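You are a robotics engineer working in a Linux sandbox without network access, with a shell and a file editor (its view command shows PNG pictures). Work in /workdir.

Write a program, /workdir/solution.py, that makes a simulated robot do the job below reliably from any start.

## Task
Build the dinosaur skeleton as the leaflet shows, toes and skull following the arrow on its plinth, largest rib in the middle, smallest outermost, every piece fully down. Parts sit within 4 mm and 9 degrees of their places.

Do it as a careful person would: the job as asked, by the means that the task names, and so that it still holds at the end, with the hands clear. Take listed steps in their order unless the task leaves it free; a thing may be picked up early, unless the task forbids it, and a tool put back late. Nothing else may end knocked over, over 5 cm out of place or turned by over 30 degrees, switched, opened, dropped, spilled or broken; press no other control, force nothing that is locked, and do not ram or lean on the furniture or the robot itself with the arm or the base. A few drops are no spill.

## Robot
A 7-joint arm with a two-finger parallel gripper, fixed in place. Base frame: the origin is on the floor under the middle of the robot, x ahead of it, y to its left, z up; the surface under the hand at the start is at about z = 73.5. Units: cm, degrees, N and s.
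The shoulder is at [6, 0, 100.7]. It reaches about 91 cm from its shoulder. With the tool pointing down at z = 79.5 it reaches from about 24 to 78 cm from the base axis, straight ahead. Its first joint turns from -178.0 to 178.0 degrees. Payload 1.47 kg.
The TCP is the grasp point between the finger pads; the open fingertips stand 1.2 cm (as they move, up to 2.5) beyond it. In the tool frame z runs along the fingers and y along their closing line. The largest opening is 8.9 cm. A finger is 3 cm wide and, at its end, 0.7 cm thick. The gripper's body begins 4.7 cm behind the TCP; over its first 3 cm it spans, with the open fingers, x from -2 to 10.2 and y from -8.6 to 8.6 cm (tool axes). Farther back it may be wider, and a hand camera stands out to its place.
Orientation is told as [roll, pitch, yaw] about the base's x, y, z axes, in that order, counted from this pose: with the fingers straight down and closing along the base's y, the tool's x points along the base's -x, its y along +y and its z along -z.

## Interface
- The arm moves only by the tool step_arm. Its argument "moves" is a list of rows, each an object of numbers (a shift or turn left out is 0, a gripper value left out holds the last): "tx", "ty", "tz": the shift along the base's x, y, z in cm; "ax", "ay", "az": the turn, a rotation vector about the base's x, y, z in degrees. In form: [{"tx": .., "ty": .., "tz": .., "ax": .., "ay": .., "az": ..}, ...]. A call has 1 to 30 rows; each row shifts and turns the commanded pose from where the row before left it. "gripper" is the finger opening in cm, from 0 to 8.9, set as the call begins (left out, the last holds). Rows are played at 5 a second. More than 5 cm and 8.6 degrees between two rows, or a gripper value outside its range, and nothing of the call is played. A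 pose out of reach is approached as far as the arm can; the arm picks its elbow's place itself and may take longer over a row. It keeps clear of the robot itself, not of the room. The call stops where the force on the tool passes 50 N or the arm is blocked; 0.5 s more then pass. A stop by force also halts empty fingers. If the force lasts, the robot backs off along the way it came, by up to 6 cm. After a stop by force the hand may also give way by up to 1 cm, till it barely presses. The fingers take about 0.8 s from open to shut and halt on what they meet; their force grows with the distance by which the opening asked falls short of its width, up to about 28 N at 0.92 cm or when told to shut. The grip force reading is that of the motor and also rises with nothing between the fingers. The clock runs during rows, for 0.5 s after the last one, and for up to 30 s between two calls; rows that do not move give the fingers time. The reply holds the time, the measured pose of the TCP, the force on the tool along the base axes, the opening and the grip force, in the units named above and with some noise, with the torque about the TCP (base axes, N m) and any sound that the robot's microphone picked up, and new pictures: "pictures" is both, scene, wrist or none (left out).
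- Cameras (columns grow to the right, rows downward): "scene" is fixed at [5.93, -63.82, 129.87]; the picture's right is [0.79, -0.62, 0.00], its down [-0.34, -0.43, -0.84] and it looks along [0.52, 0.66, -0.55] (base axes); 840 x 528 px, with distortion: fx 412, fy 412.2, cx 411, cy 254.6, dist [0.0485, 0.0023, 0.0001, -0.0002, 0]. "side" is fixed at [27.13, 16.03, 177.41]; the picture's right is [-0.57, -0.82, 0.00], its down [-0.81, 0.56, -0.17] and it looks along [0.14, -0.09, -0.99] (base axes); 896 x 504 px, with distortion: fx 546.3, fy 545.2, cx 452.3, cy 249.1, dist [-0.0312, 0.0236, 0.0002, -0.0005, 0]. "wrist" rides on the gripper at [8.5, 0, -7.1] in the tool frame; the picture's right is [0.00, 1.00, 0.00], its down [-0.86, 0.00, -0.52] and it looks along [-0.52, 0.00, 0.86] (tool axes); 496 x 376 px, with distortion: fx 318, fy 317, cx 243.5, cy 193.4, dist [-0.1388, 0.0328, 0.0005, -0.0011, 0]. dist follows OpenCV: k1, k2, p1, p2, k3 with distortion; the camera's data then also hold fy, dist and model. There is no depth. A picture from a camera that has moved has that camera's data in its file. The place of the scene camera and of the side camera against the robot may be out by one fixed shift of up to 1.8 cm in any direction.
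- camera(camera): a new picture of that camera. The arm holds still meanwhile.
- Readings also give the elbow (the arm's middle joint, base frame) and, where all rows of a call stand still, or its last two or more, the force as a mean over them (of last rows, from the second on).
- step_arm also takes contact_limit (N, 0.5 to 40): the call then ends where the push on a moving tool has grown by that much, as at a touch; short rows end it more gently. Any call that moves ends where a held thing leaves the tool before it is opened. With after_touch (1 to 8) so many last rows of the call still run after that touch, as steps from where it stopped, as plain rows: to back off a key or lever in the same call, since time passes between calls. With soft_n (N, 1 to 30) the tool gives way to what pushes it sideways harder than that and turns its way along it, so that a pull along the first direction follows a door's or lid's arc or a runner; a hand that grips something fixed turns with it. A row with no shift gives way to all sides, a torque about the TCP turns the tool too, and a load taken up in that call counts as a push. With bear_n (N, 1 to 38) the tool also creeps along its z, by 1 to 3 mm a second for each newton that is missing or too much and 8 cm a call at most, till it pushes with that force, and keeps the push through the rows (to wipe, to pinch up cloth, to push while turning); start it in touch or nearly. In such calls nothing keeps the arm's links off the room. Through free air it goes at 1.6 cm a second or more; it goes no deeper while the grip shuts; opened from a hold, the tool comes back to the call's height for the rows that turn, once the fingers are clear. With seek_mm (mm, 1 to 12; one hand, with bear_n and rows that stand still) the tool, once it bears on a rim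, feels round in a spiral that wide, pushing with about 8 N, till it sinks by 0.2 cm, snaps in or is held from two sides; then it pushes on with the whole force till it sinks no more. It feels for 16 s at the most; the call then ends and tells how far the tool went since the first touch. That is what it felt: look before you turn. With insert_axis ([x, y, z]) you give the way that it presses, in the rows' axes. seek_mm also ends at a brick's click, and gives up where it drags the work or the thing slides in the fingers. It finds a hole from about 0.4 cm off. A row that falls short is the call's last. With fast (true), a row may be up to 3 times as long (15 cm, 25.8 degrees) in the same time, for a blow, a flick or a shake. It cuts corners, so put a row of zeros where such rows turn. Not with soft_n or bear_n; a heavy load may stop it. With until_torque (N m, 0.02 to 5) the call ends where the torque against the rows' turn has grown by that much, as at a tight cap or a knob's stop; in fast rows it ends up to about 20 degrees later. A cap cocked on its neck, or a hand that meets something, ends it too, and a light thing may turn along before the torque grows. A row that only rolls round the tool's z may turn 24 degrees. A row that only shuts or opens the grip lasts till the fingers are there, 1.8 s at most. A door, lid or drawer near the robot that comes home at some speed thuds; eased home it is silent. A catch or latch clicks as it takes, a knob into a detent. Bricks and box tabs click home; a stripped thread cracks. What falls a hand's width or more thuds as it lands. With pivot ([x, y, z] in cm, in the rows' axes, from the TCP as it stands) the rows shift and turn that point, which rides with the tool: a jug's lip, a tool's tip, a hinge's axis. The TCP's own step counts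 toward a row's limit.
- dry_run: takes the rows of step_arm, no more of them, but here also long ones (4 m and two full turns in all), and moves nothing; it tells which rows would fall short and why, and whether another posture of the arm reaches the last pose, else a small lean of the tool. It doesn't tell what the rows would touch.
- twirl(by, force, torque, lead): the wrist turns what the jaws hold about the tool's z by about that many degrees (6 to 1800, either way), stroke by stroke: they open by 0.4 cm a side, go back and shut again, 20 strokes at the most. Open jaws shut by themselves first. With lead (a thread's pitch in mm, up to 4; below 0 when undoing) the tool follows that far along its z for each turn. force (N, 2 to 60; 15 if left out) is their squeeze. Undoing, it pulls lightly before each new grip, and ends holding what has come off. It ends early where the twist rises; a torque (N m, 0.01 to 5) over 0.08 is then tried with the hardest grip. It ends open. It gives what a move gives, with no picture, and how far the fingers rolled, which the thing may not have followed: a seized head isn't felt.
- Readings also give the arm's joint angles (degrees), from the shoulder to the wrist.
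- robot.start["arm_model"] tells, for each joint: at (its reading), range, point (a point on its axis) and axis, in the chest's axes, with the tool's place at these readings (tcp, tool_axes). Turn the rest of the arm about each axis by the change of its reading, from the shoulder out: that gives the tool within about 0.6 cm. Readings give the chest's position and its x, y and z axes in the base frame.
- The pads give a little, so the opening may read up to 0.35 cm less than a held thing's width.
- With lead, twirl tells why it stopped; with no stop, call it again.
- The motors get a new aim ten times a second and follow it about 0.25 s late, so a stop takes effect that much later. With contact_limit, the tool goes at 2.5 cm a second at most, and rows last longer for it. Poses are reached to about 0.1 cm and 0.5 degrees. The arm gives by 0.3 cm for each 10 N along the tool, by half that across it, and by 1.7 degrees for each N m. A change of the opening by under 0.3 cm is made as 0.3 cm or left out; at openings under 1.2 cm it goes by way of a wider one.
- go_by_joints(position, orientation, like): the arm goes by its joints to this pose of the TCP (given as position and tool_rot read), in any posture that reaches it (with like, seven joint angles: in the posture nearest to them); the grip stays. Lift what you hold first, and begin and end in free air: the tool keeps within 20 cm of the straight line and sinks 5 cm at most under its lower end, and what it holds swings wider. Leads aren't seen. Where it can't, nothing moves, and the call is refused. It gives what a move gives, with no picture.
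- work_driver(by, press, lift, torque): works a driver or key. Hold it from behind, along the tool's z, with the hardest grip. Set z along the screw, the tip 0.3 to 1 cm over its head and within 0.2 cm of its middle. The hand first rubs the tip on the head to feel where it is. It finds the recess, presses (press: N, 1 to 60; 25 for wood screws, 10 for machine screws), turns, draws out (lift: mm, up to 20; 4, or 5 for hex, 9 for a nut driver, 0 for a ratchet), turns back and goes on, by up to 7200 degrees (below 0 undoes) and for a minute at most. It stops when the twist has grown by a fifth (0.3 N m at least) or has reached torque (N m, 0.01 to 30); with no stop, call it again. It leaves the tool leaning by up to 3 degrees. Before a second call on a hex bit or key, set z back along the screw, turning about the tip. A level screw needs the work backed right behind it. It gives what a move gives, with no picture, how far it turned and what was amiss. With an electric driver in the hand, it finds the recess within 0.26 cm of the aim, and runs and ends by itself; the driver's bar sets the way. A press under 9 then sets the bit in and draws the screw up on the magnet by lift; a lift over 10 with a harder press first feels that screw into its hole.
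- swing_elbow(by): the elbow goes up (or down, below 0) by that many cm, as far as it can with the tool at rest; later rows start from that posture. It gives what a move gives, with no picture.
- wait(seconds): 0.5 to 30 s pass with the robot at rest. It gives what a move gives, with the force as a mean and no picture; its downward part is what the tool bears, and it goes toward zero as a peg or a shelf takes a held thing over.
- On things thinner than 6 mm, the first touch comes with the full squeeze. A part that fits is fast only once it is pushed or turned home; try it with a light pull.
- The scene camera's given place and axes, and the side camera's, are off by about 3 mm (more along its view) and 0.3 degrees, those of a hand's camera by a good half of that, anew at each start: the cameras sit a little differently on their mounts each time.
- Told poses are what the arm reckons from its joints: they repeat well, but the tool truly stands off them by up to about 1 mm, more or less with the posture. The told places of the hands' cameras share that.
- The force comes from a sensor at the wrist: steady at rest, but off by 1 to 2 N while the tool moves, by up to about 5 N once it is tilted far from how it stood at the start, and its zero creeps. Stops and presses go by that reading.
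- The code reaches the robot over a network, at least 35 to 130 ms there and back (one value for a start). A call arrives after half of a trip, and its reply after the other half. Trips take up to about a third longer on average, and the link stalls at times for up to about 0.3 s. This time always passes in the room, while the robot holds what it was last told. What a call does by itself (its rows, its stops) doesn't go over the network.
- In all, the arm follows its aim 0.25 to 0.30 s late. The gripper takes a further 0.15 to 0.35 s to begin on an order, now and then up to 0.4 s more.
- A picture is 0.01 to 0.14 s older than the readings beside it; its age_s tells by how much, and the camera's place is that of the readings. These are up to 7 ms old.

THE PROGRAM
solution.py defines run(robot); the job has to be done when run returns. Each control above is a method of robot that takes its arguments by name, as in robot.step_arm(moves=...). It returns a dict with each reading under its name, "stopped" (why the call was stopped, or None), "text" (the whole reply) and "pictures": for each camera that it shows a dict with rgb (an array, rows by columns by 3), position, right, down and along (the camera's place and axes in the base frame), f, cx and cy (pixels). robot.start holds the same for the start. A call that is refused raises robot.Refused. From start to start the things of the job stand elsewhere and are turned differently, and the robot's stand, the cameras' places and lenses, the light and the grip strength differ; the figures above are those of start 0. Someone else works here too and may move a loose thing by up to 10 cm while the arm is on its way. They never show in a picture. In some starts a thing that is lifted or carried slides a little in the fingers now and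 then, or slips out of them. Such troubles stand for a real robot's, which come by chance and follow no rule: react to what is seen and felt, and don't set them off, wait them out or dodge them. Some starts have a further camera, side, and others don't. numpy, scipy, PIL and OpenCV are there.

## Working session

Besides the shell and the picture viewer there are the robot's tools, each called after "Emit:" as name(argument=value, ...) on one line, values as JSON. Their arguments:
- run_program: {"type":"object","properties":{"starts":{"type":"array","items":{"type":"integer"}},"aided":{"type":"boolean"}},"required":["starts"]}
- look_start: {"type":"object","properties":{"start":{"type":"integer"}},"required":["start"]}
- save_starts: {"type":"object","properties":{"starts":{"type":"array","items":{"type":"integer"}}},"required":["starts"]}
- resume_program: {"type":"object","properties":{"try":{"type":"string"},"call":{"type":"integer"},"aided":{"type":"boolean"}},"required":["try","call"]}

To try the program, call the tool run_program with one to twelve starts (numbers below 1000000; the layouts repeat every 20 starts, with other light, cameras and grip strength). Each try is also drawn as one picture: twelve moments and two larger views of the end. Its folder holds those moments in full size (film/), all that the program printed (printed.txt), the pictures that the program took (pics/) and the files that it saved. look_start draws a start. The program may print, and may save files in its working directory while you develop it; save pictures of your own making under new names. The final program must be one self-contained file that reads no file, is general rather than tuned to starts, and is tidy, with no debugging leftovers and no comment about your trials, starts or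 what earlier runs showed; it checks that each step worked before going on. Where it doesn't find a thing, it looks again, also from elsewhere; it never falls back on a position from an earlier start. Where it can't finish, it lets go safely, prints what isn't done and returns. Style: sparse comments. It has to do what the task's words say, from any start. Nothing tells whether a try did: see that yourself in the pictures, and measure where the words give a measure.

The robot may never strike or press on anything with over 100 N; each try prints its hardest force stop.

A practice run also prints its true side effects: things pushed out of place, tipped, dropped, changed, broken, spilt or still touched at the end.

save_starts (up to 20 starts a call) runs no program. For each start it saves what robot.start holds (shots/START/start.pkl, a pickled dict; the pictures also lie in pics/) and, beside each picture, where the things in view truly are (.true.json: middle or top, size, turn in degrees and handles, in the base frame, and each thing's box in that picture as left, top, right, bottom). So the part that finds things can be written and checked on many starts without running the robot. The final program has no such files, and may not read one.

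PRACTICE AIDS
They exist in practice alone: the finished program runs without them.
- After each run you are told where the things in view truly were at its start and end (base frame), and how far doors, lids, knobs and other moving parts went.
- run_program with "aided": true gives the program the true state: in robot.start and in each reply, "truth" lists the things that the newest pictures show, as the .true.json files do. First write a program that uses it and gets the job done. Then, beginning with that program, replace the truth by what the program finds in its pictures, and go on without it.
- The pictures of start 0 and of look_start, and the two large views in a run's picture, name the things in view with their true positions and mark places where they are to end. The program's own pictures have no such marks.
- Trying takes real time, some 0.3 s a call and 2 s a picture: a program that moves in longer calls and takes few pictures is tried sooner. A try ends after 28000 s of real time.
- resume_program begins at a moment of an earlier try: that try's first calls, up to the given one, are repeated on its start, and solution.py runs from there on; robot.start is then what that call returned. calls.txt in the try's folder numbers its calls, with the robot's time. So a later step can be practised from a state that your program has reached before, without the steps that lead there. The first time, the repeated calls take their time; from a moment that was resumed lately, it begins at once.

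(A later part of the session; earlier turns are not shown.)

```bash
cd /workdir && sed -n 520,1060p solution.py
```

```text
    about its own axes. Returns the share of the outline that was found, for its worst colour."""
    start, mount = thing.pose, views[0].mount.copy()
    scale = np.r_[slack, np.repeat(mount_slack, 3)]
    basis = np.diag(scale)[scale > 0]
    x = np.zeros(len(basis))

    def poses(x):
        return np.array([start, mount]) @ nudged(np.eye(4), (x @ basis).reshape(2, 6))

    def misses(x, matches):
        T, M = poses(x)
        return np.concatenate([((view.project(apply(T, m[:, :3]), view.told @ M) - m[:, 5:7]) * m[:, 3:5]).sum(1)
                               for view, m in zip(views, matches)])

    for reach in reaches:
        scene = [solid for other in things if other.known for solid in other.placed_solids()]
        moving = [solid for other in (thing, *riders) for solid in other.placed_solids()]
        matches, colours = [], []
        for view in views:
            drawing = view.draw(scene)
            found = [view.match(prism, T, drawing, reach) for prism, T in moving]
            colours += [prism.colour for (prism, _), m in zip(moving, found) for _ in m]
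            matches.append(np.concatenate(found))
            matches[-1][:, :3] = apply(inv(thing.pose), matches[-1][:, :3])
        strength, colours = np.concatenate(matches)[:, 7], np.array(colours)
        if len(strength) < 6:
            return unseen
        # A mat's dark, rounded rim is good for finding it but not for placing it finely.
        trust = np.where((colours == MAT) & (reach < 10), 0.02, 1)
        for _ in range(5):
            miss = misses(x, matches)
            J = np.array([misses(x + 1e-3 * e, matches) - miss for e in np.eye(len(x))]) / 1e-3
            weight = trust * strength / (1 + (4 * miss / reach) ** 2) ** 2
            x -= np.linalg.solve(J * weight @ J.T + np.eye(len(x)), J * weight @ miss + x)
        T, views[0].mount[:] = poses(x)
        thing.put(T, thing.base)
    good = (strength > 0.2) & (abs(misses(x, matches)) < np.where(colours == MAT, 3, 1.5))
    return min([good.mean()] + [good[colours == c].mean() for c in set(colours) if (colours == c).sum() > 25])


class Clues:
    """The edges and the wood in a view that none of the known solids accounts for."""
    BINS, UNSEEN = 12, 0.35

    def __init__(self, view, solids, table):
        self.view = view
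        colours, drawing = view.colours(table), view.draw(solids)
        self.outside = distance_to(np.isin(colours, (TABLE, WOOD, HIDDEN)))
        known = cv2.dilate(view.blocked, np.ones((3, 3)))
        for prism, T in solids:
            for polygon in view.faces(prism, T):
                cv2.polylines(known, [fixed_point(polygon)], True, 1, 3 if prism.plain else 6, shift=3)
                if not prism.plain:
                    fill(known, polygon, 1)
        self.floor = np.float32(self.UNSEEN) * ((known > 0) | (drawing >= WOOD))
        self.bare = distance_to((colours == WOOD) & (self.floor == 0))

        image = cv2.GaussianBlur(np.log(view.rgb + 30), (0, 0), 0.6)
        dx, dy = (np.int16(1000 * cv2.Sobel(image, -1, a, 1 - a)) for a in (1, 0))
        steep = np.hypot(dx, dy)
        noise = max(3.5 * float(np.median(steep.max(2))), 90)
        edge = (cv2.Canny(dx, dy, noise, 1.6 * noise, L2gradient=True) > 0) & (known == 0) & (self.outside < 3)
        turn = np.angle(((dy - 1j * dx) ** 2).sum(2))
        self.away = np.array([distance_to(edge & (np.cos(turn - middle) > 0.75))
                              for middle in np.arange(self.BINS) * 2 * np.pi / self.BINS])

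    def cells(self, flat):
        pixels = flat * self.view.focal + self.view.centre + 0.5
        column, row = np.moveaxis(np.clip(pixels, 0, np.array(self.floor.shape[::-1]) - 1).astype(int), -1, 0)
        return row, column

    def near(self, points):
        """How well each point lies on such an edge, beside such wood."""
        cells = self.cells(flattened(apply(inv(self.view.camera), points)))
        return self.merit(self.away.min(0)[cells] / 3, cells) + self.merit(self.bare[cells] / 4, cells)

    def merit(self, miss, cells):
        return np.maximum(1 / (1 + miss ** 2), self.floor[cells])

    def support(self, prism, poses, blur, count):
        """How well, at each pose, the prism's nearer face lies on such edges and its body on such wood."""
        pick = np.linspace(0, len(prism.rim) - 1, min(count, len(prism.rim))).astype(int)
        seen = np.float32(inv(self.view.camera) @ poses)
        cells = self.cells(flattened(apply(seen, (prism.rim - 0.25 * prism.rim_normals)[pick[::2]])))
        body = (self.merit(self.bare[cells] / blur, cells) - (self.outside[cells] > blur)).mean(1)

        facing = (seen[:, :3, 1] * unit(seen[:, :3, 3])).sum(1)
        seen[:, :3, 3] -= prism.half * np.sign(facing)[:, None] * seen[:, :3, 1]
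        flat = flattened(apply(seen, prism.rim[pick]))
        along = np.cross(prism.rim_normals[pick], [0, 1, 0]) @ np.swapaxes(seen[:, :3, :3], 1, 2)
        along = along[..., :2] - flat * along[..., 2:]
        bins = np.round(np.arctan2(along[..., 1], along[..., 0]) * self.BINS / np.pi).astype(int) % self.BINS
        cells = self.cells(flat)
        outline = self.merit(self.away[(bins, *cells)] / blur, cells).mean(1)
        # Seen edge-on, any outline fits any straight edge.
        return 0.3 * body + 0.7 * np.minimum(outline, 0.45 + 1.5 * abs(facing))


def evolve(clues, prism, poses, steps, rng, freedom=1.0):
    """Lets each pose climb towards the clues in ever smaller random steps. Returns the best and its score."""
    size = np.sqrt(((prism.rim - prism.middle) ** 2).sum(1).mean())
    poses, back = np.reshape(poses, (-1, 4, 4)) @ pose(*prism.middle), pose(*-prism.middle)
    for step in steps:
        keep = int(np.clip(4000 * step ** 2, 8, 500))
        brood = np.clip(10 * keep // len(poses), 1, 200) + 30 * (step < 0.1)
        jumps = rng.normal(size=(brood, len(poses), 6)) * np.repeat([step, 57 * step / size], 3) * freedom
        jumps *= rng.random(jumps.shape) < 0.6
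        jumps[0] = 0
        tried = (poses @ nudged(np.eye(4), jumps.reshape(-1, 6)).reshape(brood, -1, 4, 4)).reshape(-1, 4, 4)
        scores = np.mean([clue.support(prism, tried @ back, 1.2 + 10 * step, 40 if step > 0.1 else 250)
                          for clue in clues], 0).reshape(brood, -1)
        order = np.argsort(-scores.max(0))[:keep]
        poses = tried.reshape(brood, -1, 4, 4)[scores.argmax(0)[order], order]
    return poses[0] @ back, scores.max()


def search(clues, prism, centre, rng):
    """The likeliest pose, any way up, of a prism within a hand's length of centre, and its score."""
    span = np.arange(-16, 16, 0.4)
    points = np.stack(np.meshgrid(span, span, np.arange(0.5, 20, 0.4)), -1).reshape(-1, 3) + centre
    near = np.mean([clue.near(points) for clue in clues], 0)
    seeds = points[np.argsort(-near)[:4 * len(prism.rim)]]
    count = 30000
    poses = np.tile(np.eye(4), (count, 1, 1))
    lean = np.degrees(np.arcsin(rng.uniform(-1, 1, count)))
    lean[::4] = 90 * np.sign(lean[::4])
    angles = np.c_[rng.uniform(0, 360, count), lean, rng.uniform(0, 360, count)]
    poses[:, :3, :3] = Rotation.from_euler('yxz', angles, degrees=True).as_matrix()
    poses[:, :3, 3] = rng.choice(seeds, count) - apply(poses, rng.choice(prism.rim, count)[:, None])[:, 0]
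    return evolve(clues, prism, poses, np.geomspace(0.45, 0.02, 45), rng)


# ---------------------------------------------------------------- the arm

TIP = 2.5


class Arm:
    """Moves the hand frame: origin between the shut fingertips, z up the fingers, y across them."""

    def __init__(self, robot):
        self.robot, self.state = robot, robot.start
        model = robot.start['arm_model']
        chest = np.eye(4)
        chest[:3, :3] = np.transpose(robot.start['chest axes'])
        chest[:3, 3] = robot.start['chest position']
        self.pivots = apply(chest, model['point'])
        self.axes = unit(np.array(model['axis']) @ chest[:3, :3].T)
        self.zero, self.limits = np.array(model['at']), np.array(model['range'], float)
        self.home = self.hand
        self.shoulder, self.holding = self.pivots[1], False
        # The elbow and the wrist are kept short of straight, and the elbow short of folded.
        bends = np.outer(np.arange(*self.limits[3]), np.eye(7)[3])
        self.limits[3, 0] = bends[norm(self.forward(bends)[1][:, 5] - self.shoulder, axis=1).argmax(), 3]
        self.limits[3, 1], self.limits[5, 0] = 178, 12

    @property
    def hand(self):
        roll, pitch, yaw = self.state['tool_rot']
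        return pose(*self.state['position'], yaw, pitch, roll) @ pose(z=-TIP)

    pose, known = hand, True

    @property
    def opening(self):
        return self.state['grip_width']

    @property
    def joints(self):
        return np.array(self.state['joint angles'])

    def bearing(self, point):
        return np.degrees(np.arctan2(point[..., 1] - self.shoulder[1], point[..., 0] - self.shoulder[0]))

    def forward(self, joints):
        T = np.tile(np.eye(4), (len(joints), 1, 1))
        pivots, axes = [], []
        for pivot, axis, angle in zip(self.pivots, self.axes, (joints - self.zero).T):
            pivots.append(T[:, :3, :3] @ pivot + T[:, :3, 3])
            axes.append(T[:, :3, :3] @ axis)
            link = np.tile(np.eye(4), (len(joints), 1, 1))
            link[:, :3, :3] = Rotation.from_rotvec(np.outer(angle, axis), degrees=True).as_matrix()
            link[:, :3, 3] = pivot - link[:, :3, :3] @ pivot
            T = T @ link
        return T @ self.home, np.stack(pivots, 1), np.stack(axes, 1)

    def postures(self, hands):
        """Elbow-up joint angles for these hand poses, and how strained each is (inf: out of reach)."""
        hands = np.reshape(hands, (-1, 4, 4))
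        q = np.tile([0.0, 10, 0, 100, 0, 70, 0], (len(hands), 1))
        q[:, 0] = self.bearing(hands[:, :3, 3] + 25 * hands[:, :3, 2])
        q[:, 6] = 180 + q[:, 0] - yaw_of(hands)
        for _ in range(14):
            T, pivots, axes = self.forward(q)
            turn = Rotation.from_matrix(hands[:, :3, :3] @ np.swapaxes(T[:, :3, :3], 1, 2)).as_rotvec()
            miss = np.c_[hands[:, :3, 3] - T[:, :3, 3], 30 * turn]
            J = np.concatenate([np.cross(axes, T[:, None, :3, 3] - pivots), 30 * axes], 2)
            J[:, 2] = 0
            step = np.degrees(np.linalg.solve(J @ np.swapaxes(J, 1, 2) + 3 * np.eye(7), J @ miss[..., None]))[..., 0]
            q += step / np.maximum(1, abs(step).max(1, keepdims=True) / 25)
        q[:, 6] = wrap(q[:, 6])
        room = np.minimum(q - self.limits[:, 0], self.limits[:, 1] - q)
        strain = (np.maximum(0, 1 - room / [30, 30, 30, 25, 90, 35, 90]) ** 2).sum(1)
        return q, np.where((norm(miss, axis=1) < 0.5) & (room.min(1) > 4), strain, np.inf)

    def strain(self, hands):
        return self.postures(hands)[1]

    def eased(self, hands, most):
        """The poses, leaning towards the robot by up to that much where the arm would be stretched."""
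        hands = np.array(hands).reshape(-1, 4, 4)
        for _ in range(int(most / 1.5)):
            far = self.postures(hands)[0][:, 3] < self.limits[3, 0] + 22
            if not far.any():
                break
            axis = unit(np.cross(hands[far, :3, 3] - self.shoulder, [0, 0, 1]))
            hands[far] = nudged(hands[far], np.c_[0 * axis, 1.5 * axis])
        return hands

    def between(self, start, goal):
        """Poses along a straight line, turning as the hand would if each joint moved evenly."""
        first, last = self.postures([start, goal])[0]
        count = 2 + int(max(apart(start, goal)[0] / 2.5, norm(last - first) / 7.5))
        hands = self.forward(np.linspace(first, last, count))[0]
        hands[:, :3, 3] = np.linspace(start[:3, 3], goal[:3, 3], count)
        return np.array([start, *hands[1:-1], goal])

    def note(self, reply):
        self.state = reply
        if self.holding and ('left the tool' in (reply['stopped'] or '') or self.opening < 0.15):
            self.holding = False
            raise Trouble('it slipped out of the fingers')
        return reply['stopped']

    def follow(self, hands, stride=4.5, turn=8.0, **options):
        """Goes straight from pose to pose; returns why it stopped early, if it did."""
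        rows, at = [], self.hand
        for goal in hands:
            for T in line(at, goal, stride, turn):
                step = step_between(at @ pose(z=TIP), T @ pose(z=TIP))
                rows.append(dict(zip(('tx', 'ty', 'tz', 'ax', 'ay', 'az'), step.tolist())))
                at = T
        for first in range(0, len(rows), 30):
            if stopped := self.note(self.robot.step_arm(moves=rows[first:first + 30], **options)):
                return stopped
        return None

    def feel(self, shift, force=3):
        """Moves slowly by shift, or till it keeps meeting something; returns how far it is short."""
        end, way, short = self.hand[:3, 3] + shift, unit(np.array(shift, float)), norm(shift)
        while short > 0.1:
            before = short
            if not self.follow([pose(*way * short) @ self.hand], stride=0.2, contact_limit=force):
                break
            short = (end - self.hand[:3, 3]) @ way
            if before - short < 0.15:
                return max(short, 0.01)
        return 0.0

    def rest(self, rows, **options):
        self.note(self.robot.step_arm(moves=[{'tx': 0.0}] * rows, **options))

    def force(self):
        self.rest(4)
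        return np.array(self.state['mean force'])

    def grip(self, opening):
        if abs(opening - self.opening) > 0.25:
            self.rest(5, gripper=float(opening))

    def settle(self, goal, point, tolerance=0.06):
        """Brings a point that rides with the hand to where it is with the hand at goal."""
        for _ in range(4):
            miss = (apply(goal, point) - apply(self.hand, point))[0]
            askew = apart(self.hand, goal)[1] > 0.6
            if norm(miss * [1, 1, 0.5]) < tolerance and not askew:
                return
            self.follow([goal if askew else pose(*miss) @ self.hand])

    def swing(self, hand):
        """Goes there by the joints; tells whether it arrived in the posture meant."""
        tcp, posture = hand @ pose(z=TIP), self.postures(hand)[0][0]
        try:
            self.note(self.robot.go_by_joints(
                position=tcp[:3, 3].tolist(), like=posture.tolist(),
                orientation=Rotation.from_matrix(tcp[:3, :3]).as_euler('xyz', degrees=True).tolist()))
        except self.robot.Refused:
            return False
        return abs(self.joints - posture).max() < 50


# ---------------------------------------------------------------- ways of holding a piece

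Grip = namedtuple('Grip', 'pose width fault by_faces')
PLAY = 0.7
PAD = np.stack(np.meshgrid(np.arange(-1.55, 1.6, 0.1), [0], np.arange(0.05, 4, 0.1)), -1).reshape(-1, 3)


def face_grips(piece):
    """Hand poses on the piece with a finger on each face, and what speaks against each."""
    shape = piece.shape
    found = [(piece.hold @ pose(z=abs(pitch) / 35, pitch=pitch), abs(pitch) / 30) for pitch in (0, -12, 12)]
    for pitch in range(0, 360, 15):
        frame = pose(*shape.middle, pitch=pitch)
        x, _, z = apply(inv(frame), shape.rim).T
        for side in np.arange(-12, 12.1, 1.5):
            under = z[abs(x - side) < 1.3]
            for depth in (0.55, 1.0, 1.8, 3.0) if len(under) else ():
                T = frame @ pose(side, 0, under.max() - depth)
                area = (shape.distance(apply(T, PAD)) < 0).sum() / 100
                if area > 0.8:
                    found.append((T, 0.8 + 1 / area + abs(side) / 10))
    return [Grip(T @ pose(yaw=flip), 2 * shape.half, fault, True) for T, fault in found for flip in (0, 180)]


def edge_grips(piece):
    """The same with the fingers on its rim, which is all that a piece lying flat offers."""
    shape, grips = piece.shape, []
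    corners = shape.rings.mean(0)
    rim = np.concatenate([np.linspace(a, b, 2 + int(norm(b - a) / 0.05)) for a, b in zip(corners, np.roll(corners, 1, 0))])
    for tilt in (0, -22, 22, -45, 45, 58):
        tip = pose(z=0.38 - shape.half, pitch=tilt) @ pose(-1.42 * np.sign(tilt), 0, -0.3)
        pad = apply(tip, PAD)
        reach = pad[pad[:, 2] < 0.2, 0]
        for frame in (pose(*shape.middle, pitch=turn, roll=side) for turn in range(0, 360, 15) for side in (-90, 90)):
            x, y, _ = apply(inv(frame), rim).T
            for at in np.arange(x.min() - reach.max() + 0.8, x.max() - reach.min() - 0.7, 0.4):
                beyond = np.maximum(x - at - reach.max(), at + reach.min() - x)
                pinched = beyond < 0
                sides, *shifted = (np.array([y[beyond < by].min(), y[beyond < by].max()]) for by in (0, -0.25, 0.25))
                slope = abs(shifted - sides).max() / 0.25
                first, second = (x[pinched & (abs(y - side) < 0.04)] for side in sides)
                width = round(sides[1] - sides[0], 1)
                skew = max(first.min() - second.max(), second.min() - first.max(), 0) / max(width, 0.1)
                if 0.5 < width < 7 and slope < 0.4 and skew < 0.2:
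                    lever = np.hypot(first.mean(), sides.mean())
                    brink = max(0, x.min() - at - reach.min(), at + reach.max() - x.max()) / np.ptp(reach)
                    fault = 1 + 3 * slope + 5 * skew + lever / 12 + brink / 2 + (tilt / 90) ** 2 + 0.3 / width
                    T = frame @ pose(at, sides.mean()) @ tip @ pose(z=-finger_rise(width))
                    grips.append(Grip(T, width, fault, False))
    return grips


def rests(shape):
    """The poses in which the shape can lie or stand on a level surface at the origin."""
    turns, middle = [pose(roll=-90), pose(roll=90)], shape.middle[::2]
    hull = cv2.convexHull(np.float32(shape.outline))[:, 0]
    for a, b in zip(hull, np.roll(hull, -1, 0)):
        along = unit(b - a)
        foot, height = (middle - a) @ along, (middle - a) @ [-along[1], along[0]]
        if min(foot, norm(b - a) - foot) > 0.08 * height:
            turns.append(pose(pitch=np.degrees(np.arctan2(along[1], along[0]))))
    poses = [turn @ pose(*-shape.middle) for turn in turns]
    return np.array([raised(T, -apply(T, shape.rings)[..., 2].min()) for T in poses])


class Handling:
    """A piece's grips and rests, and which grips can be used in which rest."""

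    def __init__(self, piece):
        self.rests, self.grips, suits = rests(piece.shape), [], []
        for grip in face_grips(piece) + edge_grips(piece):
            balls = hand_balls(grip.width + PLAY)
            centres = apply(grip.pose, balls[:, :3])
            if (piece.shape.distance(centres) - balls[:, 3]).min() > 0.15:
                self.grips.append(grip)
                suits.append(((apply(self.rests, centres)[..., 2] - balls[:, 3]).min(1) > 0.05)
                             & (lean_of(self.rests @ grip.pose) < 53))
        self.suits = np.array(suits)
        self.poses, self.widths, self.faults, self.by_faces = map(np.array, zip(*self.grips))

    def balls(self, chosen):
        return np.array([np.r_[hand_balls(width), hand_balls(width + PLAY)] for width in self.widths[chosen]])

    def costs(self, direct):
        """What is still to do after each grip and from each rest, given the cost of seating it straight away."""
        after = direct
        for _ in range(4):
            resting = 1.5 + np.where(self.suits, (self.faults + after)[:, None], np.inf).min(0)
            after = np.minimum(direct, np.where(self.suits, resting, np.inf).min(1))
        return after, resting

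    def distrust(self, grip, by):
        near = norm(self.poses[:, :3, 3] - grip.pose[:3, 3], axis=1) < 1
        self.faults[near & (abs(self.poses[:, :3, 1] @ grip.pose[:3, 1]) > 0.98)] += by


# ---------------------------------------------------------------- the workplace

CAMERA, SIGHT = np.array([-8.5, 0, 9.6]), unit(np.array([0.34, 0, -1]))
UP = np.array([0.0, 0, 1])
WIDE = 8.9


class Cell:
    """Knows where things are, looks at them, and moves the hand among them."""

    def __init__(self, robot):
        self.arm = Arm(robot)
        self.plinth, self.racks, self.leaflet, self.pieces = make_kit()
        self.stands = [self.plinth, *self.racks]
        self.things = [*self.stands, self.leaflet, *self.pieces]
        self.mount, self.table, self.table_hue, self.plan = np.eye(4), 73.5, None, None
        self.random = np.random.default_rng(0)

    @property
    def held(self):
        return next((piece for piece in self.pieces if piece.base is self.arm), None)

    def solids(self, *but):
        return [solid for thing in self.things if thing.known and thing not in but and thing.base is not self.arm
                for solid in thing.placed_solids()]

    def room(self, points, reach, *but):
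        """How far each point is from the nearest thing; exact up to reach."""
        room = points[..., 2] - self.table
        low = room < 28 + reach
        points, least, reach = points[low], room[low], np.broadcast_to(reach, low.shape)[low]
        for prism, T in self.solids(*but):
            corners, near = apply(T, prism.rings.reshape(-1, 3)), np.arange(len(points))
            for axis in (2, 1, 0):
                along = points[near, axis]
                near = near[np.maximum(corners[:, axis].min() - along, along - corners[:, axis].max()) < reach[near]]
            least[near] = np.minimum(least[near], prism.distance(apply(inv(T), points[near])))
        room[low] = least
        return room

    def gaps(self, poses, balls, *but):
        """The least room, up to 3 cm, round these balls at each of the poses."""
        points = apply(np.reshape(poses, (-1, 4, 4)), balls[..., :3])
        return (self.room(points, balls[..., 3] + 3, *but) - balls[..., 3]).min(1, initial=3)

    def effort(self, hands):
        """The arm's strain at each pose; inf where it is out of reach or the forearm would meet something."""
        joints, strain = self.arm.postures(hands)
        pivots = self.arm.forward(joints)[1]
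        forearm = np.linspace(pivots[:, 3], pivots[:, 5], 7, axis=1)
        return np.where(self.room(forearm, 9).min(1) < 8, np.inf, strain)

    def lifted(self, hands):
        """The poses, raised till hand and load are clear of everything, with room for the load to slide."""
        hands, bodies = np.array(hands), [(0, hand_balls(round(self.arm.opening, 1)))]
        if piece := self.held:
            bodies += [(slide, piece.balls(piece.local)) for slide in np.linspace(0, max(piece.overlap - 0.5, 1), 3)]
        tight = np.ones(len(hands), bool)
        while tight.any():
            tight[tight] = np.min([self.gaps(raised(hands[tight], -slide), balls) for slide, balls in bodies], 0) < 1.6
            hands[tight, 2, 3] += 0.7
        return hands

    def route(self, start, goal):
        """A way that rises just enough to pass over everything."""
        hands = self.lifted(self.arm.between(start, goal))
        z = np.pad(hands[:, 2, 3], 1, 'edge')
        z = np.max([z[:-2], z[1:-1], z[2:]], 0)
        hands[:, 2, 3] = np.minimum(np.maximum.accumulate(z), np.maximum.accumulate(z[::-1])[::-1])
        return self.arm.eased([*hands, goal], 9)

    def station(self, bearing, radius, height):
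        return pose(*apply(pose(*self.arm.shoulder[:2], self.table, bearing), [radius, 0, height])[0])

    def travel(self, goal, lead=()):
        """Takes the hand, by way of the poses in lead, to a pose in free air."""
        arm = self.arm
        start = lead[-1] if lead else arm.hand
        distance, turn = apart(start, goal)
        if not self.held and (distance > 25 or turn > 100 or abs(arm.joints[2]) > 25):
            ends = arm.eased([raised(T, max(0, self.table + 28 - T[2, 3])) for T in (start, goal)], 30)
            if np.isfinite(arm.strain(ends)).all():
                arm.follow([*lead, *self.route(start, ends[0])])
                if not arm.swing(ends[1]):
                    arm.swing(self.station(arm.bearing(goal[:3, 3]), 42, 30) @ pose(yaw=yaw_of(goal)))
                start, lead = arm.hand, ()
        way = self.route(start, goal)
        stopped = arm.follow([*lead, *way])
        distance, turn = apart(arm.hand, way[-1])
        if stopped or distance > 1 or turn > 3:
            raise Trouble(f'the arm fell short: {stopped or "out of reach"}')

    def look(self):
        self.arm.rest(1, pictures='wrist')
        return View(self.arm.state['pictures']['wrist'], self.arm.hand, self.arm.opening, self.mount)

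    def look_round(self, points, distance, count, *but):
        """Pictures of these points from well apart, with as little as may be in the way."""
        points = np.reshape(points, (-1, 3))
        centre, spin = points.mean(0), self.random.uniform(0, 45)
        leans = [(0, 0)] + [(lean, towards + spin) for lean in (20, 36) for towards in range(0, 360, 45)]
        choices = [(*lean, yaw + spin, back) for lean in leans for yaw in range(0, 360, 45) for back in (0, 6)]
        hands = np.array([pose(*centre, towards, lean) @ pose(yaw=yaw - towards) @ pose(*-CAMERA - (distance + back) * SIGHT)
                          for lean, towards, yaw, back in choices])
        eyes = apply(hands, CAMERA)
        sights = unit(eyes[:, 0] - centre)
        rays = points[:, None] + unit(eyes - points)[:, :, None] * np.arange(1, 14, 0.5)[:, None]
        cost = self.effort(hands) + np.array(choices) @ [0.006, 0, 0, 0.05]
        cost += 1.5 * (self.room(rays, 0.1, *but).min(2) < 0.05).mean(1)
        cost[(self.lifted(hands)[:, 2, 3] > hands[:, 2, 3]) | (sights[:, 2] < 0.55)] = np.inf
        chosen, views = [], []
        while len(chosen) < count and np.isfinite(cost.min()):
            chosen.append(cost.argmin())
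            cost += 2 * np.maximum(0, 1 - norm(sights - sights[chosen[-1]], axis=1) / 0.9) ** 2
            cost += 0.5 * np.maximum(0, 1 - abs(wrap(yaw_of(hands) - yaw_of(hands[chosen[-1]]))) / 80)
        rolls = self.arm.postures(hands)[0][chosen, 6]
        for k in np.argsort(rolls * np.sign(rolls.sum() - len(rolls) * self.arm.joints[6])):
            try:
                self.travel(hands[chosen[k]])
            except Trouble:
                continue
            views.append(self.look())
        if not views:
            raise Trouble('there is nowhere to look from')
        return views

    def look_at(self, piece, T, count):
        rim = piece.shape.rim
        return self.look_round(apply(T, rim[::len(rim) // 8]), 16.5 + 0.4 * np.ptp(rim[:, 0]), count, piece)

    def stand_back(self):
        """Lifts the empty hand and opens it, so that the fingers hide little."""
        self.arm.follow(self.route(self.arm.hand, self.lifted([raised(self.arm.hand, 5)])[0]))
        self.arm.grip(WIDE)

    def overview(self, bearings, radius=46, pitch=25):
        arm, views = self.arm, []
        arm.follow(self.route(arm.hand, raised(arm.hand, max(0, self.table + 32 - arm.hand[2, 3]))))
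        if not self.held:
            arm.grip(WIDE)
        for bearing in bearings:
            arm.swing(self.station(bearing, radius, 38) @ pose(yaw=bearing + 180, pitch=pitch))
            views.append(self.look())
        return views

    def spot(self, stand, views):
        """Searches these pictures all over for the plinth or a rack."""
        slab, before = stand.solids[0][0], stand.local
        riders, tried = [piece for piece in self.pieces if piece.base is stand], [(0.6, before)]
        for T in Plan(views, self.table_hue, self.table).places(slab.colour, np.ptp(slab.outline[:, 0]), 2 * slab.half):
            if before is None or apart(before, T)[1] < 90:
                stand.put(T)
                score = fit(views, stand, [stand, *riders], [2, 2, 1, 0, 0, 5], (20, 10, 5, 3),
                            riders=() if stand is self.plinth else riders)
```

```bash
cd /workdir && sed -n 1060,1380p solution.py
```

```text
                            riders=() if stand is self.plinth else riders)
                tried.append((score, stand.pose))
        stand.put(max(tried, key=lambda t: t[0])[1])
        return stand.local is not before

    def survey(self):
        """Finds the plinth, the racks, the leaflet and the free table."""
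        views = []
        for bearings, radius in (((-45, 0, 45, 90), 46), ((68, 22, -22, -68), 54), ((-100, -35, 10, 55, 115), 38)):
            views += self.overview(bearings, radius)
            self.table_hue = table_colour(views)
            if all(self.spot(stand, views) for stand in self.stands):
                break
        else:
            raise Trouble('the plinth or a rack is not to be seen')
        self.table = np.median([stand.pose[2, 3] for stand in self.stands])
        views += self.overview([yaw_of(self.outward)], 56, 45)
        self.plan = Plan(views, self.table_hue, self.table)
        self.leaflet.put(place_leaflet(views, self.table_hue, self.outward, self.random))
        return views

    @property
    def outward(self):
        """A frame midway between the racks, with x pointing away from the robot's edge of the table."""
        first, second = (rack.pose[:3, 3] for rack in self.racks)
        across = np.cross(first - second, UP)
        across *= np.sign(across @ (first + second - 2 * self.arm.shoulder))
        return pose(*(first + second) / 2, np.degrees(np.arctan2(across[1], across[0])))

    def calibrate(self):
        """Works out how the camera sits on the hand from pictures of the plinth, far and near."""
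        for _ in range(3):
            far = self.survey()
            near = self.look_round(apply(self.plinth.pose, [0, 0, 2]), 19, 7)
            score = fit(far + near, self.plinth, self.things, [1, 1, 1, 0, 0, 5], (16, 8, 4, 3), (0.2, 0.2))
            if len(near) > 3 and score > 0.72:
                self.table = self.plinth.pose[2, 3]
                for rack in self.racks:
                    rack.local[2, 3] = self.table
                return
            self.mount[:] = np.eye(4)
        raise Trouble('the pictures of the plinth do not agree')

    def track(self, stand, views):
        """Brings the plinth's or a rack's pose up to date; tells whether it was about where expected."""
        before = stand.pose
        riders = [piece for piece in self.pieces if piece.base is stand and stand is not self.plinth]
        score = fit(views, stand, self.things, [1, 1, 0.03, 0, 0, 3], riders=riders, unseen=1.0)
        distance, turn = apart(before, stand.pose)
        if score > 0.5 and distance + turn / 5 < 1:
            return True
        stand.put(before)
        if not self.spot(stand, self.look_round(before[:3, 3] + 2 * UP, 38, 2, *self.things)):
            self.survey()
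        return False

    def locate(self, piece, views, guess):
        """The best pose and score for the piece in these pictures: near the guess, in its rack or on the model."""
        for stand in self.stands:
            if norm(stand.pose[:2, 3] - guess[:2, 3]) < 25:
                before = stand.pose
                if fit(views, stand, self.things, [1, 1, 0.03, 0, 0, 3]) < 0.6:
                    stand.put(before)
                    self.spot(stand, views)
        clues = [Clues(view, self.solids(piece), self.table_hue) for view in views]
        centre = np.r_[apply(guess, piece.shape.middle)[0, :2], self.table]
        found = [search(clues, piece.shape, centre, self.random) for _ in range(2)]
        found.append(evolve(clues, piece.shape, [guess] * 20, np.geomspace(0.15, 0.02, 20), self.random))
        found += [(T, 0.08 + np.mean([clue.support(piece.shape, T[None], 2, 250) for clue in clues]))
                  for T in (piece.socket.pose, piece.seat.pose) if norm(T[:2, 3] - centre[:2]) < 12]
        for k, (T, score) in enumerate(found):
            piece.put(T)
            share = fit(views, piece, self.things, [0.2, 0.2, 0.2, 3, 3, 3], (6, 4, 3))
            found[k] = piece.pose if share > 0.8 else T, score + 0.35 * max(0, share - 0.6) - self.doubt(piece, T)
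        piece.put(None)
        return max(found, key=lambda f: f[1])

    def doubt(self, piece, T):
        """What speaks against the piece resting at T: lying within something, in mid-air or far away."""
        gap = self.gaps(T, piece.balls(pose()), piece)[0]
        return (max(0, -0.6 - gap) + max(0, gap - 0.3 - piece.shape.half) + (norm(T[:3, 3] - self.arm.shoulder) > 90)) / 5

    def find(self, piece):
        """Looks for a piece where it was last, then ever farther off, and measures how it lies."""
        start = np.r_[apply(piece.last_seen, piece.shape.middle)[0, :2], self.table + 3]
        points = [apply(pose(*start, yaw), [radius, 0, 0])[0]
                  for radius, step in ((0, 360), (15, 60), (29, 30)) for yaw in range(0, 360, step)]
        points.append(apply(self.plinth.pose, [0, 0, 10])[0])
        sightings = []
        for point in sorted(points, key=lambda point: norm(point - start)):
            if apply(inv(self.outward), point)[0, 0] < -28 or norm(point - self.arm.shoulder) > 88:
                continue
            guess = pose(*(point - start) * [1, 1, 0]) @ piece.last_seen
            with suppress(Trouble):
                self.stand_back()
                T, score = self.locate(piece, self.look_round(point, 30, 4, *self.things), guess)
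                if score < 0.4:
                    continue
                T, score = self.locate(piece, self.look_at(piece, T, 4), T)
                middle = apply(T, piece.shape.middle)
                if score + 0.04 * sum(norm(middle - other) < 0.3 for other in sightings) > 0.54:
                    piece.put(self.levelled(piece, T))
                    return True
                if score > 0.45:
                    sightings.append(middle)
        return False

    def levelled(self, piece, T):
        """T, made to rest truly on the table, a mat or the plinth if it nearly does."""
        middle = apply(T, piece.shape.middle)[0]
        for rest in rests(piece.shape):
            for height in self.table + np.array([0, 0.8, 2]):
                level = pose(*middle[:2], height, yaw_of(T @ inv(rest))) @ rest
                if norm(apply(T, piece.shape.rim) - apply(level, piece.shape.rim), axis=1).max() < 0.28:
                    return level
        return T


# ---------------------------------------------------------------- planning a move

class Planner(Cell):
    """Chooses how to take a piece, and where to put it down if it cannot go straight to its seat."""

    def __init__(self, robot):
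        super().__init__(robot)
        self.handlings = {}

    def handling(self, piece):
        if piece.name not in self.handlings:
            self.handlings[piece.name] = Handling(piece)
        return self.handlings[piece.name]

    def seating(self, piece):
        """For each way round and each grip, the cost of seating the piece so held, and the last joint's angle."""
        ways = self.handling(piece)
        usable = np.flatnonzero(ways.by_faces & (lean_of(ways.poses) < 32))
        cost, roll = np.full((len(piece.turns), len(ways.grips)), np.inf), np.zeros((len(piece.turns), len(ways.grips)))
        for k, turn in enumerate(piece.turns):
            hands = raised(piece.seat.pose @ turn @ ways.poses[usable], 0.8)
            clear = self.gaps(hands, ways.balls(usable), piece) > 0
            cost[k, usable] = np.where(clear, self.effort(hands) + lean_of(hands) / 60, np.inf)
            roll[k, usable] = self.arm.postures(hands)[0][:, 6]
        return cost, roll

    def way_out(self, hand, balls, *but):
        """The direction of the clearest straight way from this pose to free air, and what speaks against it."""
        ways = [UP, hand[:3, 2]] + [unit(pose(yaw=yaw_of(hand) + yaw)[:3, 0] + slope * UP)
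                                    for slope in (3, 1, 0.2) for yaw in range(0, 360, 45)]
        shifts = [[way * min(s, 10) + UP * max(0, s - 10) for s in np.arange(0.8, 20, 0.6)] for way in ways]
        hands = np.tile(hand, (len(ways), len(shifts[0]), 1, 1))
        hands[..., :3, 3] += shifts
        if self.gaps(hands[0], balls, *but).min() > 0.1:
            return UP, 0.0
        room = self.gaps(hands, balls, *but).reshape(len(ways), -1)
        cost = np.maximum(0, 0.1 - room).sum(1) * 2 + (np.minimum(np.arange(len(ways)), 2) + 1 - np.dot(ways, UP)) / 5
        return ways[cost.argmin()], cost.min()

    def lift_way(self, piece, hand, width):
        if lean_of(piece.pose) < 12 and (piece.base is not None or piece.within(3, 20)):
            return UP, 0.0
        # The racks' sockets are modelled solid, yet they let a piece out upwards.
        balls = np.r_[hand_balls(width), piece.balls(inv(hand) @ piece.pose)]
        way, cost = self.way_out(hand, balls, piece, *self.racks)
        return (way, cost) if way is UP else self.way_out(hand, balls, piece)

    def choose(self, piece):
        """A grip, if there is room for one, and the way round to seat the piece, if that grip allows it."""
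        ways = self.handling(piece)
        seating, rolls = self.seating(piece)
        after = ways.costs(seating.min(0))[0]
        hands = piece.pose @ ways.poses
        some = np.flatnonzero((lean_of(hands) < 66) & np.isfinite(after))
        some = some[np.argsort((ways.faults + after)[some])][:None if piece.base is None else 12]
        room = self.gaps(hands[some], ways.balls(some), piece) if len(some) else np.zeros(0)
        some, room = some[room > -0.08], room[room > -0.08]
        if not len(some):
            return None, None
        hands = self.arm.eased(hands[some], 3)
        cost = (ways.faults + after)[some] + self.effort(hands) + (lean_of(hands) / 70) ** 4 + 4 * np.maximum(0, 0.07 - room)
        best = (np.inf, None)
        for k in np.argsort(cost)[:40]:
            if cost[k] < best[0]:
                width = ways.widths[some[k]]
                total = cost[k] + self.way_out(hands[k], hand_balls(width + PLAY))[1] + self.lift_way(piece, hands[k], width)[1]
                best = min(best, (total, k))
        if best[1] is None:
            return None, None
        index = some[best[1]]
        grip = ways.grips[index]
        if seating[:, index].min() > after[index]:
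            return grip, None
        roll = self.arm.postures(hands[best[1]])[0][0, 6]
        return grip, piece.turns[np.argmin(seating[:, index] + abs(rolls[:, index] - roll) / 400)]

    def parking(self, piece, grip):
        """A rest on the free table that can be reached with this grip and left with a better one."""
        ways = self.handling(piece)
        after, resting = ways.costs(self.seating(piece)[0].min(0))
        index = next(k for k, other in enumerate(ways.grips) if other is grip)
        rest = np.where(ways.suits[index], np.minimum(resting, 50), 60 + lean_of(ways.rests @ grip.pose)).argmin()
        onward = np.where(ways.suits[:, rest], ways.faults + after, np.inf)

        points = self.plan.points * [1, 1, 0] + self.table * UP
        x, y, _ = np.moveaxis(apply(inv(self.outward), points), -1, 0)
        free = (self.plan.colours == TABLE) & (x > -14) & (x < 35) & (abs(y) < 60) & (self.room(points + UP, 1, piece) > 0.6)
        space = distance_to(~free)
        places = np.array([pose(*point[:2], self.table, yaw) for point in points[::3, ::3][space[::3, ::3] > 3.5]
                           for yaw in range(0, 360, 30)]).reshape(-1, 4, 4) @ ways.rests[rest]
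        if not len(places):
            raise Trouble('there is no free place on the table')
        spare = sample(space, apply(places, piece.shape.rim)[..., :2] + Plan.HALF).min(1)
        cost = np.where(spare > 1.5, 3 / np.clip(spare, 1, 9), np.inf) + norm(places[:, :3, 3] - piece.middle, axis=1) / 100
        cost += self.effort(places @ grip.pose) + abs(wrap(yaw_of(places @ grip.pose) - yaw_of(piece.pose @ grip.pose))) / 600
        order = np.argsort(cost)[:300]
        places, cost = places[order], cost[order]

        def hindrance(k):
            hands, balls = places @ ways.poses[k], hand_balls(ways.widths[k] + 1.5)
            room = np.min([self.gaps(raised(hands, height), balls, piece) for height in (1.8, 6)], 0)
            return np.where(room > 1.1, self.effort(hands), np.inf)

        cost += hindrance(index) + np.min([onward[k] + np.minimum(hindrance(k), 5) for k in np.argsort(onward)[:4]], 0)
        cost[self.gaps(raised(places, 2.2), piece.balls(pose()), piece) < 2] = np.inf
        cost[np.argsort(cost)[40:]] = np.inf
        for k in np.flatnonzero(np.isfinite(cost)):
            way = self.arm.between(*raised(np.array([piece.pose, places[k]]) @ grip.pose, 8))
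            cost[k] += min(self.arm.strain(way).max() / 3, 4)
        if np.isinf(cost.min()):
            raise Trouble('there is no free place on the table')
        return places[cost.argmin()]

    def stroke(self, piece, count=4000):
        """A pose of the shut hand, and a shift from there that pushes a hemmed-in piece towards the open."""
        rng, balls, rim = self.random, hand_balls(0), apply(piece.pose, piece.shape.rim)
        ways = np.array([pose(yaw=yaw)[:3, 0] for yaw in range(0, 360, 20)])
        slid = rim + ways[:, None] * np.arange(0.5, 4.1, 0.5)[:, None, None, None]
        scope = np.cumprod(self.room(slid + 0.2 * UP, 1, piece).min(2) > 0.1, 0).mean(0)
        gain = 4 * scope + sum(self.room(slid[-1] + height * UP, 6, piece).mean(1) / height for height in (2, 5))

        picks = rng.integers(len(ways), size=count)
        hands = np.array([pose(yaw=towards, pitch=max(lean, 0)) @ pose(yaw=yaw)
                          for towards, lean, yaw in rng.uniform((0, -30, 0), (360, 62, 360), (count, 3))])
        centres = apply(hands, balls[:, :3])
        lowest = centres[np.arange(count), (centres[..., 2] - balls[:, 3]).argmin(1)]
        hands[:, :3, 3] = rng.choice(rim, count) + rng.uniform(0, 0.3, (count, 1)) * UP - 1.5 * ways[picks] - lowest
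        before, after = ((piece.shape.distance(apply(inv(piece.pose), apply(hands, balls[:, :3]) + s * ways[picks, None]))
                          - balls[:, 3]).min(1) for s in (0, 1.5))
        hands, picks = (a[(before > 0.3) & (after < -0.2)] for a in (hands, picks))
        room = np.min([self.gaps(nudged(hands, np.c_[s * ways[picks], 0 * ways[picks]]), balls, piece) for s in range(6)], 0)
        lever = abs(np.cross(hands[:, :3, 3] - piece.middle, ways[picks])[:, 2])
        cost = np.where(room > 0.05, self.effort(hands) + lean_of(hands) / 60 + lever / 3 - gain[picks], np.inf)
        for k in np.argsort(cost)[:20]:
            if np.isfinite(cost[k]) and self.way_out(hands[k], balls)[1] < 0.6:
                return hands[k], (2 + 3 * scope[picks[k]]) * ways[picks[k]]
        raise Trouble('the fingers cannot get at it')


# ---------------------------------------------------------------- the job

# Offsets from the joint at which a piece is tried, with a new look before each row.
TRIES = [[(0, 0)], [(0, 0), (-0.24, 0), (0.24, 0)], [(0, -0.18), (0, 0.18), (-0.45, 0), (0.45, 0)]]
GENTLE_TRIES = [[(0, 0)], [(0.1, 0)], [(0, 0.1)], [(0, -0.1)], [(-0.1, 0)]]


class Builder(Planner):
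    """Moves the pieces to the model one by one and checks each."""

    def take(self, piece, grip):
        """Closes the fingers on the piece; returns the way to draw it out."""
        arm = self.arm
        goal = piece.pose @ grip.pose
        opening = grip.width + max([PLAY] + [play for play in (1.1, 1.5)
                                             if self.gaps(goal, hand_balls(grip.width + play), piece)[0] > 0.05])
        way = self.way_out(goal, hand_balls(opening))[0]
        clear = apply(piece.pose, piece.shape.rim)[:, 2].max() + 1 - goal[2, 3] + lean_of(goal) / 30 if way is UP else 10
        arm.grip(opening)
        self.travel(pose(*way * max(clear + 0.8, (self.table + 11 - goal[2, 3]) * (way is UP))) @ goal)
        if piece.base is not None and not self.track(piece.base, [self.look()]):
            raise Trouble('its rack was moved')
        goal = arm.eased(piece.pose @ grip.pose, 3)[0]
        arm.follow([pose(*way * clear) @ goal])
        near = pose(*way * (0 if grip.by_faces else 0.8)) @ goal
        if arm.follow([near], stride=0.5, contact_limit=4) and arm.feel(near[:3, 3] - arm.hand[:3, 3]) > 0.3:
            raise self.withdraw(piece, way * clear, 'the fingers met something')
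        arm.settle(near, UP, 0.1)
        if not grip.by_faces and arm.feel(-1.1 * way) > 0.65:
            raise self.withdraw(piece, way * clear, 'the fingers landed on it')
        arm.grip(0)
        if not 0.7 * grip.width < arm.opening < grip.width + 0.35:
            arm.grip(opening)
            raise self.withdraw(piece, way * clear, 'the fingers missed it')
        if piece.base is not None:
            fit([self.look()], piece.base, self.things, [0.02, 0.02, 0, 0, 0, 0.1], (4, 3),
                riders=[other for other in self.pieces if other.base is piece.base])
        way = self.lift_way(piece, arm.hand, grip.width)[0]
        off = inv(piece.pose @ grip.pose) @ arm.hand
        piece.base, piece.local = arm, inv(grip.pose @ pose(off[0, 3], 0, off[2, 3], pitch=np.degrees(off[0, 2])))
        arm.holding = True
        return line(arm.hand, pose(*way * (2.2 if way is UP else 10)) @ arm.hand, 0.7, 8)

    def withdraw(self, piece, shift, reason):
        """Backs away from a piece that is not where it was thought to be."""
        piece.lose()
        self.arm.follow([pose(*shift) @ self.arm.hand], stride=1)
        return Trouble(reason)

    def rise(self, height):
        self.arm.follow([raised(self.arm.hand, height)], stride=1)

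    def release(self, piece, play):
        arm = self.arm
        top = apply(piece.pose, piece.shape.rim)[:, 2].max()
        piece.lose()
        arm.holding = False
        arm.grip(min(arm.opening + play, WIDE))
        self.rise(np.clip(top + 1.5 - arm.hand[2, 3] + lean_of(arm.hand) / 30, 2, 6))

    def put_down(self, piece, place, lead=()):
        arm = self.arm
        goal = place @ inv(piece.local)
        above = self.lifted([goal])[0]
```

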